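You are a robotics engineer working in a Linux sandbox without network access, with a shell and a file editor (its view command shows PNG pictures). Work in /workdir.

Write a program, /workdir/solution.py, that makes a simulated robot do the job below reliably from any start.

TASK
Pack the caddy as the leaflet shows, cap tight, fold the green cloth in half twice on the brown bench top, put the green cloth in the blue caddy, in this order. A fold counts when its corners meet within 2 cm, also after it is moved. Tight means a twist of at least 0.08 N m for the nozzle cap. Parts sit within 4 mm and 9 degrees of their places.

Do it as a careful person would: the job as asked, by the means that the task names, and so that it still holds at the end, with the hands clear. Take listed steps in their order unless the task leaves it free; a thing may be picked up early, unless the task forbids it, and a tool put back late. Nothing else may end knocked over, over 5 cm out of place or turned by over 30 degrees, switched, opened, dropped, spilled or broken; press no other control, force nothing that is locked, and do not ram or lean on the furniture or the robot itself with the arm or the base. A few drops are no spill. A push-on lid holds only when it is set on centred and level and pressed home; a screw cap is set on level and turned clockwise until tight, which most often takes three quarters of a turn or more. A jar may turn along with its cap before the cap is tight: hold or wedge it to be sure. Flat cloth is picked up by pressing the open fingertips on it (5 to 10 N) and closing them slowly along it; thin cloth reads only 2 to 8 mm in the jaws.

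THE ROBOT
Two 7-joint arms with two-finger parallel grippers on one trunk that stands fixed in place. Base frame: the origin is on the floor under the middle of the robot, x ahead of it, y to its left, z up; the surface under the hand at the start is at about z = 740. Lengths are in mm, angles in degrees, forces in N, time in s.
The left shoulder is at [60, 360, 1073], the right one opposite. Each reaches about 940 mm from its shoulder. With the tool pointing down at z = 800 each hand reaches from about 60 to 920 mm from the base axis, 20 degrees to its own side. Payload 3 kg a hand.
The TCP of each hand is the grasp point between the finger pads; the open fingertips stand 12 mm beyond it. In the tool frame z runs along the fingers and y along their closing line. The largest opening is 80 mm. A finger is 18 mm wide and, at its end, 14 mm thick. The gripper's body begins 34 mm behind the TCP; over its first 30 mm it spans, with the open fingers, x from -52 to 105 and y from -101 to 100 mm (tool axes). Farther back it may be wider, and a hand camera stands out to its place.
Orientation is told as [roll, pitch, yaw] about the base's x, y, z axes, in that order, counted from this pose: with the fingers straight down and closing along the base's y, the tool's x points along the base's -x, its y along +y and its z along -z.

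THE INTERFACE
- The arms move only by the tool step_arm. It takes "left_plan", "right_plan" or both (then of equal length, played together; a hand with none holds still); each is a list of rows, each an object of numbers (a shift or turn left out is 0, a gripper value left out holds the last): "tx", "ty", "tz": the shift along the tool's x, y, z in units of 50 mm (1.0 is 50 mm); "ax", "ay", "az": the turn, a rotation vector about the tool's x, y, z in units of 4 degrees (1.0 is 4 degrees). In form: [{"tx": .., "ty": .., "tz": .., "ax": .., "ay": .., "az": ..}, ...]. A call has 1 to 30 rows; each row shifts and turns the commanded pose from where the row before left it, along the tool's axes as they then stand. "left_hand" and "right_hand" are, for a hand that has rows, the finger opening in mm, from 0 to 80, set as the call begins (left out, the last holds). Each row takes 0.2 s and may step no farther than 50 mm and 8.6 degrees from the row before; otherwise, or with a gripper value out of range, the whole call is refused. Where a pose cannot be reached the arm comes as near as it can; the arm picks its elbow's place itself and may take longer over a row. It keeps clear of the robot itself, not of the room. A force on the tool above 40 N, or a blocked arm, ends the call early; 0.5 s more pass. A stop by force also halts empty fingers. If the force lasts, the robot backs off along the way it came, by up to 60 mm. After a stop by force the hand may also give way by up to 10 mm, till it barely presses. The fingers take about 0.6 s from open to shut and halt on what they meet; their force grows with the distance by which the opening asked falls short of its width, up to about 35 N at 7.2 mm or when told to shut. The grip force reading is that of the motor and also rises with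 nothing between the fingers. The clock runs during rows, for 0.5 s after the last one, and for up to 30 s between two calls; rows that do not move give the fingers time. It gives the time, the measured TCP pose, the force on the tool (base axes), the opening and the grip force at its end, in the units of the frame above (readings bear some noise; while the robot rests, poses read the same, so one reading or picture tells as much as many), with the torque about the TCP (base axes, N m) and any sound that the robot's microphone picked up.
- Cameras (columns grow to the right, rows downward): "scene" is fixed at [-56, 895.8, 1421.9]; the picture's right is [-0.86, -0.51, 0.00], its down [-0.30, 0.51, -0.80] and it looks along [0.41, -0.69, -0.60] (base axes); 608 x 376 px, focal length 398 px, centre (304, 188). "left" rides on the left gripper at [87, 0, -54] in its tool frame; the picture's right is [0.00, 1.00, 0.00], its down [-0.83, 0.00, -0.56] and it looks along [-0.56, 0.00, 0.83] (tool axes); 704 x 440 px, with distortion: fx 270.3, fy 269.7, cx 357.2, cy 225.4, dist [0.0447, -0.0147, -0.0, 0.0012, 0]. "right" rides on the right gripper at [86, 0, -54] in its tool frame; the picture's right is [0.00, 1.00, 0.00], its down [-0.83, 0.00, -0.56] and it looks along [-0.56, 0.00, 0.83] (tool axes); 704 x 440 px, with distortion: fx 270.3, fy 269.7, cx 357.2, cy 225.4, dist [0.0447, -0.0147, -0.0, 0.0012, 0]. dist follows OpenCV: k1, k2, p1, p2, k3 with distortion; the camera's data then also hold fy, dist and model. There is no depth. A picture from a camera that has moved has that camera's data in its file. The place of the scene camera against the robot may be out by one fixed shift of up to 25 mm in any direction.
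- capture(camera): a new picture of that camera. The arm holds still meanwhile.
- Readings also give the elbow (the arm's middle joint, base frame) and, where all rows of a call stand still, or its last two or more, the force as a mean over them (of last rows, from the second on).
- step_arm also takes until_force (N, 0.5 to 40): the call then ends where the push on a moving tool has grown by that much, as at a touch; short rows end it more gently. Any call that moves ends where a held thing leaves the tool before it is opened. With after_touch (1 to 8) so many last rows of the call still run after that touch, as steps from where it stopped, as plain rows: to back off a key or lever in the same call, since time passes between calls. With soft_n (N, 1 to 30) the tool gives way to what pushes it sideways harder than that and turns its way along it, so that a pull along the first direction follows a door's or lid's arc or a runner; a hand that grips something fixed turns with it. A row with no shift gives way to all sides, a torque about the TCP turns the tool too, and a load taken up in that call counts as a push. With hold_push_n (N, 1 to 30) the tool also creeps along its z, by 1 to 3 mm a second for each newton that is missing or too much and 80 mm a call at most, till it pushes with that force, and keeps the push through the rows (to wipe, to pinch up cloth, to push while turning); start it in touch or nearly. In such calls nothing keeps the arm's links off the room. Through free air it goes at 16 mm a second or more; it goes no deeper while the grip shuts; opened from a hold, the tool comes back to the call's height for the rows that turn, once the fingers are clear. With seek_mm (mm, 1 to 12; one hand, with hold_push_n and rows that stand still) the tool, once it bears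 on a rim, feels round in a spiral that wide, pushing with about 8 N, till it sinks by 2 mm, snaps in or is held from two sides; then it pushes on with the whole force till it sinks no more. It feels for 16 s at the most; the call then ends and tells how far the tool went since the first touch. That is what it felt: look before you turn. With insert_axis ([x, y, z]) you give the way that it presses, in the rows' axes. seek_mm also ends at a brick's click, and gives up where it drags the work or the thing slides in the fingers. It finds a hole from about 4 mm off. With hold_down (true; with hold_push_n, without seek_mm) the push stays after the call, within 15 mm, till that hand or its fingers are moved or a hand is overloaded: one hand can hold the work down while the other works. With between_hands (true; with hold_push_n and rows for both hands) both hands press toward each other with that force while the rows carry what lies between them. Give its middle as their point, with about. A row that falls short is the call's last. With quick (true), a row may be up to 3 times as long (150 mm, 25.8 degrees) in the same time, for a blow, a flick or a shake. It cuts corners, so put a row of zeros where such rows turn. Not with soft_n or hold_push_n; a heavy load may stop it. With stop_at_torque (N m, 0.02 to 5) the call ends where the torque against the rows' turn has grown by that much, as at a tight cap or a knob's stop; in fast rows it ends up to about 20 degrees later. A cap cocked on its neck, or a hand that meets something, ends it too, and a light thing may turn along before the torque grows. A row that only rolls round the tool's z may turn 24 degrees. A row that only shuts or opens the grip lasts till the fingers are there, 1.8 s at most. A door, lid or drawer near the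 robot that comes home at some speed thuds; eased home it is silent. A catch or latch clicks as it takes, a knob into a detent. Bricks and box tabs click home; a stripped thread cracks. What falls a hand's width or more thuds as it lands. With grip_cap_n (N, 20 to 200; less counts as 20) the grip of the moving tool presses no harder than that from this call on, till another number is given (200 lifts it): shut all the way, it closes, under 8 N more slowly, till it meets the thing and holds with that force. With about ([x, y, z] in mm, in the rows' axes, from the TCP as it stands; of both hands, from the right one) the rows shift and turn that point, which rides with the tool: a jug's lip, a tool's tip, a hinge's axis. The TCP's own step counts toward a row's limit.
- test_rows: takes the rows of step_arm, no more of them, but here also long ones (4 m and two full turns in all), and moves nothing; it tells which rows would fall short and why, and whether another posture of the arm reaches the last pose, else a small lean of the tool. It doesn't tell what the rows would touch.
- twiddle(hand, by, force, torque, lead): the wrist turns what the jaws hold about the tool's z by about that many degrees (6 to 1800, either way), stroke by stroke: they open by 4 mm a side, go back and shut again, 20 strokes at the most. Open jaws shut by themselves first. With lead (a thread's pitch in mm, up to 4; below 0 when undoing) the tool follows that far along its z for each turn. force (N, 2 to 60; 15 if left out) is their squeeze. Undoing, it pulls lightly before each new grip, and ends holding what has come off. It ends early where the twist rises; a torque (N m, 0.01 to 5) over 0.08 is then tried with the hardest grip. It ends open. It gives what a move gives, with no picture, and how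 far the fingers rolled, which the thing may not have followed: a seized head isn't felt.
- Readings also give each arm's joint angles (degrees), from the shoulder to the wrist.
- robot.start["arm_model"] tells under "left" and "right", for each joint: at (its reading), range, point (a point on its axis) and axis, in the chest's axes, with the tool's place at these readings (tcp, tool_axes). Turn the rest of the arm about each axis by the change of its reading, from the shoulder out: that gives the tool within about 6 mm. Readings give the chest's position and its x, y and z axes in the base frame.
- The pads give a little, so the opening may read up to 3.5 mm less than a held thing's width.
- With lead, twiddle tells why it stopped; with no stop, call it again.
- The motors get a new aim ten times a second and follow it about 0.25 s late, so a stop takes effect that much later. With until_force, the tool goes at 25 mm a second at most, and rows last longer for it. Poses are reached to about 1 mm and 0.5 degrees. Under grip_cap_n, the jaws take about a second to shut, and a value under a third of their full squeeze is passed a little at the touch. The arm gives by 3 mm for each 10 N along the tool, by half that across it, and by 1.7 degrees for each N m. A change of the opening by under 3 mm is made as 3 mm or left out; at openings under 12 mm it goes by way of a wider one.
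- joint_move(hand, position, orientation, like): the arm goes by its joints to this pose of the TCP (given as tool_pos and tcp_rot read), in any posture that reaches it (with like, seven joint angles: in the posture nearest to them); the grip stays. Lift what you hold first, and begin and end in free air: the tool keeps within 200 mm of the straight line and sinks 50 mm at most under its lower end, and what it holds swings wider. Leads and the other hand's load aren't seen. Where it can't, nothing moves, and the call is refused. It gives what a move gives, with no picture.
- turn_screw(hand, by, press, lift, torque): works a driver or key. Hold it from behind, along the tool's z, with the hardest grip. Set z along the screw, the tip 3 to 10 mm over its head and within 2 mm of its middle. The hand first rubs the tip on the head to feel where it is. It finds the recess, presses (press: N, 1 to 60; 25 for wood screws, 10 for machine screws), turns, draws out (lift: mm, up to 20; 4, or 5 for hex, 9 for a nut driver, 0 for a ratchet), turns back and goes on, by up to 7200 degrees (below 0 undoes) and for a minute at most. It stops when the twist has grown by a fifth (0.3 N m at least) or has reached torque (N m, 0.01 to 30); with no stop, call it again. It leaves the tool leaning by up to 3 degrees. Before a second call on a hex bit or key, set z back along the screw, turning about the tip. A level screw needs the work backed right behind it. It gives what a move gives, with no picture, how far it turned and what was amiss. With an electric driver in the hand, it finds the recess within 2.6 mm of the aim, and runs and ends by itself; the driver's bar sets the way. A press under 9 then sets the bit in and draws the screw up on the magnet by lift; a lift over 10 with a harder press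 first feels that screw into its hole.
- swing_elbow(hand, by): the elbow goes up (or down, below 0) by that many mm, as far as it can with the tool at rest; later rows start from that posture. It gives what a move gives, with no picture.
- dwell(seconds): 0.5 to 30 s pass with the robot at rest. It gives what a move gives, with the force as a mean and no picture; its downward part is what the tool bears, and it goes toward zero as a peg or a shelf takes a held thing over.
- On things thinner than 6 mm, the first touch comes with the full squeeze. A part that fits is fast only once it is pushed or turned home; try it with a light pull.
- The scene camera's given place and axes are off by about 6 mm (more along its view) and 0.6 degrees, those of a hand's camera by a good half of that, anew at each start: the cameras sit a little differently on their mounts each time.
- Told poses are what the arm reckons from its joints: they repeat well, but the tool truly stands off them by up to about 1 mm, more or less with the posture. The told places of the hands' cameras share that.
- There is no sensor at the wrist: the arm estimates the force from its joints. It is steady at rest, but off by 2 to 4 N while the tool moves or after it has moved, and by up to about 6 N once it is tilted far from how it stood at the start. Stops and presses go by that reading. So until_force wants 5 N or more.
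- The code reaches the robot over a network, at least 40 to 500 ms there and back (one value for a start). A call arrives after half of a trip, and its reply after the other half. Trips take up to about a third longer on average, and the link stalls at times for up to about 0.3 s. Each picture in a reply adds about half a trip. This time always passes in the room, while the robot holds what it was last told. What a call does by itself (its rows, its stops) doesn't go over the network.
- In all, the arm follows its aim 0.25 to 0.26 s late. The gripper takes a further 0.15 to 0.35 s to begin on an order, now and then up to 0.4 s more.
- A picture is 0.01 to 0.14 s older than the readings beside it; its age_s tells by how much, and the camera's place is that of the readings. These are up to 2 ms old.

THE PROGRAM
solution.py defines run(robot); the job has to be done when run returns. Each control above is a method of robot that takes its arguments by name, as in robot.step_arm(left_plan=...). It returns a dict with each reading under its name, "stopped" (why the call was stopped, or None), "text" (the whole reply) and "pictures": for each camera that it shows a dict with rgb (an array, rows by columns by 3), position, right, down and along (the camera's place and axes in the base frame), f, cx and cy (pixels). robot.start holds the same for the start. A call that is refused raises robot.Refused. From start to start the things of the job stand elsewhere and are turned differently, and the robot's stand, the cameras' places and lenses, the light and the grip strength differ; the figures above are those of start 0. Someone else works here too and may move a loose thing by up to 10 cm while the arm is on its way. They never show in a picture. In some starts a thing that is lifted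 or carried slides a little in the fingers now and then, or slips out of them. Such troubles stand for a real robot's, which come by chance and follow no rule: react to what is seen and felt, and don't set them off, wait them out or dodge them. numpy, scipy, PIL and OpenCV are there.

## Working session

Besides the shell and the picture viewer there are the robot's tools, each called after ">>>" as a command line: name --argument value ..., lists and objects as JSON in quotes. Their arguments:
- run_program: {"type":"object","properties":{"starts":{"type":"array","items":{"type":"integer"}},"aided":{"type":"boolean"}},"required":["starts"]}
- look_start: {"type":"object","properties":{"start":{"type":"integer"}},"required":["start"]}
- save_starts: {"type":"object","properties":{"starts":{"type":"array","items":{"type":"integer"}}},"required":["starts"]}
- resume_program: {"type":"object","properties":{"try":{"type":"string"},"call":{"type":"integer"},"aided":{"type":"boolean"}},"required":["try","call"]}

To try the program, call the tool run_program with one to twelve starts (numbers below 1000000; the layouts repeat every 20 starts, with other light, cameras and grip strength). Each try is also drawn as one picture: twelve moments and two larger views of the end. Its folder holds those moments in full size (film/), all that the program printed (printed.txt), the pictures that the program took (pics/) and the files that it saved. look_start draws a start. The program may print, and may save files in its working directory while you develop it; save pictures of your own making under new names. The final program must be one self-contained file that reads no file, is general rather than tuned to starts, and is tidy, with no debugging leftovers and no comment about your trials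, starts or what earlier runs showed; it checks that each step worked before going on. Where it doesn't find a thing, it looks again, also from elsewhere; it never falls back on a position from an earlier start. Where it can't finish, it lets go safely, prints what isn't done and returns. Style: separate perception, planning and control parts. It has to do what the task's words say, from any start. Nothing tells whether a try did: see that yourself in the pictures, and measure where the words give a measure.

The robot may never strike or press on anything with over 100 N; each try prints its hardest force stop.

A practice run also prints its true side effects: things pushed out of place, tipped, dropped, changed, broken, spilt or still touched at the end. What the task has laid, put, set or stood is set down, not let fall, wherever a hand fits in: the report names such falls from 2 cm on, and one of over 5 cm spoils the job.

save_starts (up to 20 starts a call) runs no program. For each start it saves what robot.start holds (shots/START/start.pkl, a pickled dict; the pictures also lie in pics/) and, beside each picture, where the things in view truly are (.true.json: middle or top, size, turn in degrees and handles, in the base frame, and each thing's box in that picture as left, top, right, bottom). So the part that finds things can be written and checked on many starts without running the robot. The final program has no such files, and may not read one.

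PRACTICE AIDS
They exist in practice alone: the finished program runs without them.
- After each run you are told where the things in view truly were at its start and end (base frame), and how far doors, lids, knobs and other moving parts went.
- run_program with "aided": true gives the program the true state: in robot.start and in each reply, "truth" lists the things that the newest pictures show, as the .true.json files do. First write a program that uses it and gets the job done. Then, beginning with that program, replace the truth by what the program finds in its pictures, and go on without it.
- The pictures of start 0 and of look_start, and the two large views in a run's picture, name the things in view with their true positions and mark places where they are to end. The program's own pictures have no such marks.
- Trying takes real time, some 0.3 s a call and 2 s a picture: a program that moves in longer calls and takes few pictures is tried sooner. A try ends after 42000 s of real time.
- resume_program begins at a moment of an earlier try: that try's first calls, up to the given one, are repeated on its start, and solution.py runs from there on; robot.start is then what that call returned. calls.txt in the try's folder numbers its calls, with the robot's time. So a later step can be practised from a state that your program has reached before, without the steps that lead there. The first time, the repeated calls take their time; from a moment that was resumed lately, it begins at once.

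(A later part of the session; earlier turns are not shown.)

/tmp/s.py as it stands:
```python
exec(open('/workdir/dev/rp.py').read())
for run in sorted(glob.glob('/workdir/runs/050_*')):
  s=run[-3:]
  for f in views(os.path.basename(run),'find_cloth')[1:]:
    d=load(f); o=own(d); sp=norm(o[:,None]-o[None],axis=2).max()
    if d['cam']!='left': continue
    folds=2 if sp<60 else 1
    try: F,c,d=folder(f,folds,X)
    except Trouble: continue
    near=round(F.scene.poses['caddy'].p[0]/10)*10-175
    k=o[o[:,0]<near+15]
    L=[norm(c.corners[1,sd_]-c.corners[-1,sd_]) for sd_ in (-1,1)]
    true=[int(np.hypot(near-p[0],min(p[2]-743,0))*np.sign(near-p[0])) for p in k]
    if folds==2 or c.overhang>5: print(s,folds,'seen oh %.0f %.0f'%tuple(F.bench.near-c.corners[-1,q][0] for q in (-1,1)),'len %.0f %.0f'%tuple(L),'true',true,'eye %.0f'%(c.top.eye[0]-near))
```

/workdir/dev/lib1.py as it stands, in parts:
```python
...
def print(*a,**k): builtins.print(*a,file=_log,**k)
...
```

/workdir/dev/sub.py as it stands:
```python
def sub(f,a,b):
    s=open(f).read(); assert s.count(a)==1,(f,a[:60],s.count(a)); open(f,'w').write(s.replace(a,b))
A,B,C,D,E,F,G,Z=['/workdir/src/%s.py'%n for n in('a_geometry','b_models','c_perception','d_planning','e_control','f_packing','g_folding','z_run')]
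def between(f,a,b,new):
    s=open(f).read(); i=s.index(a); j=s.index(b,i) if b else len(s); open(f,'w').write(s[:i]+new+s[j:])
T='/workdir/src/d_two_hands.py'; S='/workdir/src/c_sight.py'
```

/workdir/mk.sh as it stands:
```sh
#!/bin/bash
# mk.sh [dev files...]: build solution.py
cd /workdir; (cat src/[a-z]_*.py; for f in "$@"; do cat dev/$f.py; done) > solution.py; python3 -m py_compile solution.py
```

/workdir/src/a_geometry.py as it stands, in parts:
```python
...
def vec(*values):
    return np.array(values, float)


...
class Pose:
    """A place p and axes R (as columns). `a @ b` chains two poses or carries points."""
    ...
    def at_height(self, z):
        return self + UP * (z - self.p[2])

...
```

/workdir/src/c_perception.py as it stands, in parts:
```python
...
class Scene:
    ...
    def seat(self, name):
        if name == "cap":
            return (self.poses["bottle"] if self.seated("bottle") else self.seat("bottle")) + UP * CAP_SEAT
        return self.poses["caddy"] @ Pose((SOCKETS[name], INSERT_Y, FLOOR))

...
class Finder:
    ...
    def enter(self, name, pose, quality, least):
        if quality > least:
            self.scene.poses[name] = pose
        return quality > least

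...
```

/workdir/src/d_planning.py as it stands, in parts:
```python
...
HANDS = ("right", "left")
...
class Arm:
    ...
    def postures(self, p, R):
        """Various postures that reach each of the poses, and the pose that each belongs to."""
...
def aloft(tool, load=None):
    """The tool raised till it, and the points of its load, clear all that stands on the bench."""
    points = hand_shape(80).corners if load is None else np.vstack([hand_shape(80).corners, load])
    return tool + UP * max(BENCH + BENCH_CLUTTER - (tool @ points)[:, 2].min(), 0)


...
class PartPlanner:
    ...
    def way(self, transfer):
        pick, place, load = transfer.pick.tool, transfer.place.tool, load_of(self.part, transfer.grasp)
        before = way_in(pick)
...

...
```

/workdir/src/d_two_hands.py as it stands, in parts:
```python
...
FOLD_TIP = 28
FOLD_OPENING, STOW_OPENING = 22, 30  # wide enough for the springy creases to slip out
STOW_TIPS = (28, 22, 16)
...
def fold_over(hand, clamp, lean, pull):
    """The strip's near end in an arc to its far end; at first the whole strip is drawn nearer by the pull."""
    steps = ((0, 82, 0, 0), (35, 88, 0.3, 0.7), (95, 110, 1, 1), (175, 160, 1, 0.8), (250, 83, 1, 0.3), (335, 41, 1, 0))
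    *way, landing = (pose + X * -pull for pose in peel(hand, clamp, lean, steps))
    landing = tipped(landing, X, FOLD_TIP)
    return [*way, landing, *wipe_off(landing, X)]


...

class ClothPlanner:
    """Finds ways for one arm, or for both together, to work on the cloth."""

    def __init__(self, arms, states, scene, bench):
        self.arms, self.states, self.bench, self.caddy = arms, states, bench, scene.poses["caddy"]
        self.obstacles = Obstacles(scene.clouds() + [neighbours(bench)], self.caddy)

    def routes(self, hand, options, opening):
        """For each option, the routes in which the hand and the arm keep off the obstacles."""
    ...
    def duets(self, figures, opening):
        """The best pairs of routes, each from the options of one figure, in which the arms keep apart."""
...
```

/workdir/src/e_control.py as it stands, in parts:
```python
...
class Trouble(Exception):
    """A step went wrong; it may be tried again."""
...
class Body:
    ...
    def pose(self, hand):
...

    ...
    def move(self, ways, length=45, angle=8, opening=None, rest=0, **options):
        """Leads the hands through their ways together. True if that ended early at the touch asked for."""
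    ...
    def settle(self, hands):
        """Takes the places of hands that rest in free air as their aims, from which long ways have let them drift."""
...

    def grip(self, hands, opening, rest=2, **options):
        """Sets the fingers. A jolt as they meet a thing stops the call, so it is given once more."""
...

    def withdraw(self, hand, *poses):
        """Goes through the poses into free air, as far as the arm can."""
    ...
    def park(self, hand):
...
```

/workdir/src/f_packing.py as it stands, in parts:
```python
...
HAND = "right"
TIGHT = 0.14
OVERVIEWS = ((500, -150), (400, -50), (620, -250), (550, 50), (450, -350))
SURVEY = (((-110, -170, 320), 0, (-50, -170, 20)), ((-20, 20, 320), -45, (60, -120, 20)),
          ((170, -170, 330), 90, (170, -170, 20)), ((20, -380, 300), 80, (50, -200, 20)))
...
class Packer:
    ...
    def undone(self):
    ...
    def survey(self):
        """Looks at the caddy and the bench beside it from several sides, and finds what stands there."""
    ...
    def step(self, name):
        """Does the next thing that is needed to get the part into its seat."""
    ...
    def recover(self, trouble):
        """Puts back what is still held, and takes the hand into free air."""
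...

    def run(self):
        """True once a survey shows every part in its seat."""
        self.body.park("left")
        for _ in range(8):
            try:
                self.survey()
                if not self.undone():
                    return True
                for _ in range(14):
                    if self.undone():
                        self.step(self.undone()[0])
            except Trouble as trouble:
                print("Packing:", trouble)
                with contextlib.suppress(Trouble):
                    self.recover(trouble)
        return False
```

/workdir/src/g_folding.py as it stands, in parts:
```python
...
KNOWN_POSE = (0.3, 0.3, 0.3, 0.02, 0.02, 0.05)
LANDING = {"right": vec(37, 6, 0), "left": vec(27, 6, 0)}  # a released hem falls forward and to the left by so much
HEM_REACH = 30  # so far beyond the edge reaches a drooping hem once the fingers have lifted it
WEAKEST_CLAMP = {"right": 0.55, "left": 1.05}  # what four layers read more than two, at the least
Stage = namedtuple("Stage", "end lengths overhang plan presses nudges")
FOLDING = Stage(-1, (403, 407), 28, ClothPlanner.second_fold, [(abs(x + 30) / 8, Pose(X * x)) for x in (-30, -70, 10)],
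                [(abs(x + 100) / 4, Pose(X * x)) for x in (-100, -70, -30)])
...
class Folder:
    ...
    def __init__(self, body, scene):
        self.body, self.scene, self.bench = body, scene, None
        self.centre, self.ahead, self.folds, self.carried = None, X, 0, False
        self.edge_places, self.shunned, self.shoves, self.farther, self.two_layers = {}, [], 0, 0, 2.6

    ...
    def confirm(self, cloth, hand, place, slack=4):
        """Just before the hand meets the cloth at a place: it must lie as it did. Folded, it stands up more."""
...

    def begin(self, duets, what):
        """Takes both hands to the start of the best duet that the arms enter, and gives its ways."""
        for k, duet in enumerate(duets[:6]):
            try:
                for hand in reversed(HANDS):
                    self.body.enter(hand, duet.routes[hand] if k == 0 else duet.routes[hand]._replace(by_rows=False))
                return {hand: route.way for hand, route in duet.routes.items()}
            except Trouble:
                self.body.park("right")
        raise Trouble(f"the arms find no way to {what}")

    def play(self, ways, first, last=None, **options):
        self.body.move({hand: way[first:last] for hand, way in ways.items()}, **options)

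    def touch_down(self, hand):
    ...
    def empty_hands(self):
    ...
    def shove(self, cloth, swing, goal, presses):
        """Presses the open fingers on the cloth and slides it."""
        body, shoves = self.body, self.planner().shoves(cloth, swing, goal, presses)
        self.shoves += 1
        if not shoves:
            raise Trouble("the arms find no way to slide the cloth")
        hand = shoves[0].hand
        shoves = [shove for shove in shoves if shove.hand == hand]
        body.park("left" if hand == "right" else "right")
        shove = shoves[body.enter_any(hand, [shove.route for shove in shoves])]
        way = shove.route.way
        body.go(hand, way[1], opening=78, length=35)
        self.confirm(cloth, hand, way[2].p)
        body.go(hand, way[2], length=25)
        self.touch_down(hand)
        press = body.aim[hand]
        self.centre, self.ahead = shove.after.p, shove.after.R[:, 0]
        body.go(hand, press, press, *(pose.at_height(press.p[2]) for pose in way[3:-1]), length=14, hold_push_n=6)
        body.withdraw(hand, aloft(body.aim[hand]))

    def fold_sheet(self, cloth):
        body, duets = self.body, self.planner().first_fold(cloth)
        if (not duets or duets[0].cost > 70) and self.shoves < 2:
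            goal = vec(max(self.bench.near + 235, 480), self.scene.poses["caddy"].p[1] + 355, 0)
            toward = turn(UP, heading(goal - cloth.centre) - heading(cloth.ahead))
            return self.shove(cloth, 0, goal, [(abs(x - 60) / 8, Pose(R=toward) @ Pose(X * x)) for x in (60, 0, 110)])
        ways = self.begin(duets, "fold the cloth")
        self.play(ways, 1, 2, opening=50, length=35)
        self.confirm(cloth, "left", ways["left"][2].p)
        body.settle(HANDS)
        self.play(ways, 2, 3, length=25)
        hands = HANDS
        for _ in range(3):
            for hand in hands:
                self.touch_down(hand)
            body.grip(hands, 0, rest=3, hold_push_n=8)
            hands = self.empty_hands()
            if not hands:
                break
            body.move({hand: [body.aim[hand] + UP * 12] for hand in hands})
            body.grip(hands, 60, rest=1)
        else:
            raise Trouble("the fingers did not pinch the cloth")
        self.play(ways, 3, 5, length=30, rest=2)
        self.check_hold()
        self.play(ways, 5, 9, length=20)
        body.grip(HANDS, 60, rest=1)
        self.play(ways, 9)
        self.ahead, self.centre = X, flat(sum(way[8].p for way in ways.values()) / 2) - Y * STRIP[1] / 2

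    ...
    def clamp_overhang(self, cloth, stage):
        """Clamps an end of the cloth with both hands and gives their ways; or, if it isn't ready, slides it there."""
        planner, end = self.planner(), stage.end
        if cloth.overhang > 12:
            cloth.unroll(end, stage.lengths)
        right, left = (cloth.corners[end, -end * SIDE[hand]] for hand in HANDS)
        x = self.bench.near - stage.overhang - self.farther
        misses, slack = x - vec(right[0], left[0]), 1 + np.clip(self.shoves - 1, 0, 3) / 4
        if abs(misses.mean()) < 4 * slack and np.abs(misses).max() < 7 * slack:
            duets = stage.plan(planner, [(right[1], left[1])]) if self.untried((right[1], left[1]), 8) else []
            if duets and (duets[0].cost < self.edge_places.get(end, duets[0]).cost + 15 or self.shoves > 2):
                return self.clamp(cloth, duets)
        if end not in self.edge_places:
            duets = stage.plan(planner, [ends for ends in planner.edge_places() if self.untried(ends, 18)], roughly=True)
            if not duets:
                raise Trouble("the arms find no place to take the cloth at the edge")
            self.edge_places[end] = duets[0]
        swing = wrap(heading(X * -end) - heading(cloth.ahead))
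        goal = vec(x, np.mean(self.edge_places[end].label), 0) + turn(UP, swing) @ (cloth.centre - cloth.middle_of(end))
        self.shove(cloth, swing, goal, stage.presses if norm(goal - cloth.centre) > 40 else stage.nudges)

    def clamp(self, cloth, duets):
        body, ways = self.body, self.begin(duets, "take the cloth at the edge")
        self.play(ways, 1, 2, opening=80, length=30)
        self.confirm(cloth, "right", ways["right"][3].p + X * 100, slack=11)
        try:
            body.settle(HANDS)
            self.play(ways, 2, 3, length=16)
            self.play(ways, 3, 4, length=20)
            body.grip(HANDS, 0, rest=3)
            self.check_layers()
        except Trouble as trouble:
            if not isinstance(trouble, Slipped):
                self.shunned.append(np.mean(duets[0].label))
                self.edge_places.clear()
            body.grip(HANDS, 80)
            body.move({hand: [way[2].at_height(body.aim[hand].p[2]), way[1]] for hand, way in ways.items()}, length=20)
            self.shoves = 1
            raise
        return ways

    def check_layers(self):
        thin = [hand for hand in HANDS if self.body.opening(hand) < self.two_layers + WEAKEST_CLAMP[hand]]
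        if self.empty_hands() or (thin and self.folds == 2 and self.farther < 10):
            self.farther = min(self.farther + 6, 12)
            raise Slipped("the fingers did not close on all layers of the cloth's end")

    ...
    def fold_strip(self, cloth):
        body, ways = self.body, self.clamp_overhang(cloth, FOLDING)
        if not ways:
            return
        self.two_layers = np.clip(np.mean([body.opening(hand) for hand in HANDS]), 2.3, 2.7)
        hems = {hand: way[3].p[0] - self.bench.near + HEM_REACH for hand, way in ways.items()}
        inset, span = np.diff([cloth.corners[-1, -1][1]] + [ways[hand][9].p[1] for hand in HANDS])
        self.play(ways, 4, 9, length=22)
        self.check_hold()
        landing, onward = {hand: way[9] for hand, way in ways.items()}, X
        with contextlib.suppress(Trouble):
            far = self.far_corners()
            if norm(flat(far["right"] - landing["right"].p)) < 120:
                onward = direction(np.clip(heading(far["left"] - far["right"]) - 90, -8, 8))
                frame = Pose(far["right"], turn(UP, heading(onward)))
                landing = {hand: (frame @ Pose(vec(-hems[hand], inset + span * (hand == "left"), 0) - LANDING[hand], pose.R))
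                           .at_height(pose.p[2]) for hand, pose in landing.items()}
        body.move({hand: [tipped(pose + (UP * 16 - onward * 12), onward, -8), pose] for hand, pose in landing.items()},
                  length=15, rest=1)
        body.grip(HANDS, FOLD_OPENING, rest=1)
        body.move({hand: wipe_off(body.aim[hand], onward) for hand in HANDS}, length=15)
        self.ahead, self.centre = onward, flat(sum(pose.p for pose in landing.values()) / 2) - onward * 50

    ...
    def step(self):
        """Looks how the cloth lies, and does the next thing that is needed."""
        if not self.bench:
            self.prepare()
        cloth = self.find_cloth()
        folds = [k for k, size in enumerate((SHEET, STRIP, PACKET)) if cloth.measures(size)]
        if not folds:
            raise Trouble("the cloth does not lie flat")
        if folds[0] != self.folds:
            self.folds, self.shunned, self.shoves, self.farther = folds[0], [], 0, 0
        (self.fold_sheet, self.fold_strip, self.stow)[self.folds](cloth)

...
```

```bash
cd /workdir; cat > /tmp/e.py <<'E'
exec(open('/workdir/dev/sub.py').read())
between(F,'    def run(self):',None,'''    def run(self):
        """True once a survey shows every part in its seat."""
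        self.body.park("left")
        steps = 0
        for _ in range(8):
            try:
                self.survey()
                if not self.undone():
                    return True
                while self.undone():
                    steps += 1
                    if steps > MOST_STEPS:
                        return False
                    self.step(self.undone()[0])
            except Trouble as trouble:
                print("Packing:", trouble)
                with contextlib.suppress(Trouble):
                    self.recover(trouble)
        return False
''')
sub(F,'TIGHT = 0.14\n','TIGHT = 0.14\nMOST_STEPS = 28\n')
sub(T,'FOLD_OPENING, STOW_OPENING = 22, 30  # wide enough for the springy creases to slip out','FOLD_OPENING, STOW_OPENING = 18, 22  # a springy crease slips out, but a loose hem does not fall back')
sub(T,'(335, 41, 1, 0))','(337, 38, 1, 0))')
sub(T,'''class ClothPlanner:''','''def alike(first, second):
    """Whether two duets begin in much the same postures."""
    return all(np.abs(first.routes[hand].joints - second.routes[hand].joints).max() < 20 for hand in HANDS)


class ClothPlanner:''')
sub(G,'''LANDING = {"right": vec(37, 6, 0), "left": vec(27, 6, 0)}  # a released hem falls forward and to the left by so much
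''','''LANDING = {"right": vec(35, 6, 0), "left": vec(25, 6, 0)}  # a released hem falls forward and to the left by so much
SKEW = {"right": vec(6, 10, 0), "left": vec(2, 10, 0)}  # and by so much more from a left hand that stands upright
''')
sub(G,'FOLDING = Stage(-1, (403, 407), 28,','FOLDING = Stage(-1, (403, 407), 29,')
between(G,'    def begin(self, duets, what):','    def play(','''    def begin(self, duets, opening, what):
        """Takes both hands over the cloth by the best duet that the arms can follow, and gives its ways."""
        body, failed = self.body, []
        for duet in duets:
            if len(failed) < 4 and not any(alike(duet, other) for other in failed):
                ways = {hand: route.way for hand, route in duet.routes.items()}
                try:
                    for hand in reversed(HANDS):
                        route = duet.routes[hand]
                        body.enter(hand, route._replace(by_rows=route.by_rows and not failed))
                    self.play(ways, 1, 2, opening=opening, length=30)
                    return ways
                except Trouble:
                    failed.append(duet)
                    body.withdraw("right", aloft(body.aim["right"]))
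                    body.park("right")
                    body.withdraw("left", aloft(body.aim["left"]))
        self.balked = True
        raise Trouble(f"the arms find no way to {what}")

''')
sub(G,'self.centre, self.ahead, self.folds, self.carried = None, X, 0, False','self.centre, self.ahead, self.folds, self.carried, self.balked = None, X, 0, False, False')
sub(G,'''        if (not duets or duets[0].cost > 70) and self.shoves < 2:
''','''        if (self.balked or not duets or duets[0].cost > 48) and self.shoves < 2:
''')
sub(G,'''        self.shoves += 1
        if not shoves:''','''        self.shoves, self.balked = self.shoves + 1, False
        if not shoves:''')
between(G,'        ways = self.begin(duets, "fold the cloth")','        self.play(ways, 3, 5, length=30','''        ways = self.begin(duets, 50, "fold the cloth")
        self.confirm(cloth, "left", ways["left"][2].p)
        body.settle(HANDS)
        self.play(ways, 2, 3, length=25)
        for hand in HANDS:
            self.touch_down(hand)
        body.grip(HANDS, 0, rest=3, hold_push_n=8)
        if self.empty_hands():
            raise Trouble("the fingers did not pinch the cloth")
''')
between(G,'    def clamp(self, cloth, duets):','    def check_layers','''    def clamp(self, cloth, duets):
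        body, ways = self.body, self.begin(duets, 80, "take the cloth at the edge")
        self.confirm(cloth, "right", ways["right"][3].p + X * 100, slack=11)
        try:
            body.settle(HANDS)
            self.play(ways, 2, 3, length=16)
            self.play(ways, 3, 4, length=20)
            body.grip(HANDS, 0, rest=3)
            self.check_layers()
        except Trouble as trouble:
            self.balked = not isinstance(trouble, Slipped)
            body.grip(HANDS, 80)
            body.move({hand: [way[2].at_height(body.aim[hand].p[2]), way[1]] for hand, way in ways.items()}, length=20)
            self.shoves = 1
            raise
        return ways

''')
sub(G,'''        misses, slack = x - vec''','''        if self.balked:
            self.shunned, self.edge_places, self.balked = self.shunned + [(right[1] + left[1]) / 2], {}, False
        misses, slack = x - vec''')
sub(G,'''                landing = {hand: (frame @ Pose(vec(-hems[hand], inset + span * (hand == "left"), 0) - LANDING[hand], pose.R))
                           .at_height(pose.p[2]) for hand, pose in landing.items()}
''','''                upright = np.interp(abs(landing["left"].R[1, 2]), (0.42, 0.56), (1, 0))
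                places = {hand: vec(-hems[hand], inset + span * (hand == "left"), 0) - LANDING[hand] - SKEW[hand] * upright
                          for hand in HANDS}
                landing = {hand: (frame @ Pose(places[hand], pose.R)).at_height(pose.p[2]) for hand, pose in landing.items()}
''')
sub(G,'''            self.folds, self.shunned, self.shoves, self.farther = folds[0], [], 0, 0''','''            self.folds, self.shunned, self.shoves, self.farther, self.balked = folds[0], [], 0, 0, False''')
E
python3 /tmp/e.py; ./mk.sh log xc x20 x22; grep -n "def aloft" -A8 src/*.py; grep -n "def hub" -A8 src/*.py
```

```text
src/d_planning.py:199:def aloft(tool, load=None):
src/d_planning.py-200-    """The tool raised till it, and the points of its load, clear all that stands on the bench."""
src/d_planning.py-201-    points = hand_shape(80).corners if load is None else np.vstack([hand_shape(80).corners, load])
src/d_planning.py-202-    return tool + UP * max(BENCH + BENCH_CLUTTER - (tool @ points)[:, 2].min(), 0)
src/d_planning.py-203-
src/d_planning.py-204-
src/d_planning.py-205-def way_in(tool):
src/d_planning.py-206-    return [aloft(tool.back(STAND_OFF)), tool.back(STAND_OFF), tool]
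src/d_planning.py-207-
src/d_planning.py:193:def hub(pose):
src/d_planning.py-194-    """Free air from which to begin a way."""
src/d_planning.py-195-    wrist = pose.back(WRIST).p
src/d_planning.py-196-    return pose.at_height(CRUISE) + X * (np.clip(wrist[0], 450, 580) - wrist[0])
src/d_planning.py-197-
src/d_planning.py-198-
src/d_planning.py-199-def aloft(tool, load=None):
src/d_planning.py-200-    """The tool raised till it, and the points of its load, clear all that stands on the bench."""
src/d_planning.py-201-    points = hand_shape(80).corners if load is None else np.vstack([hand_shape(80).corners, load])
```

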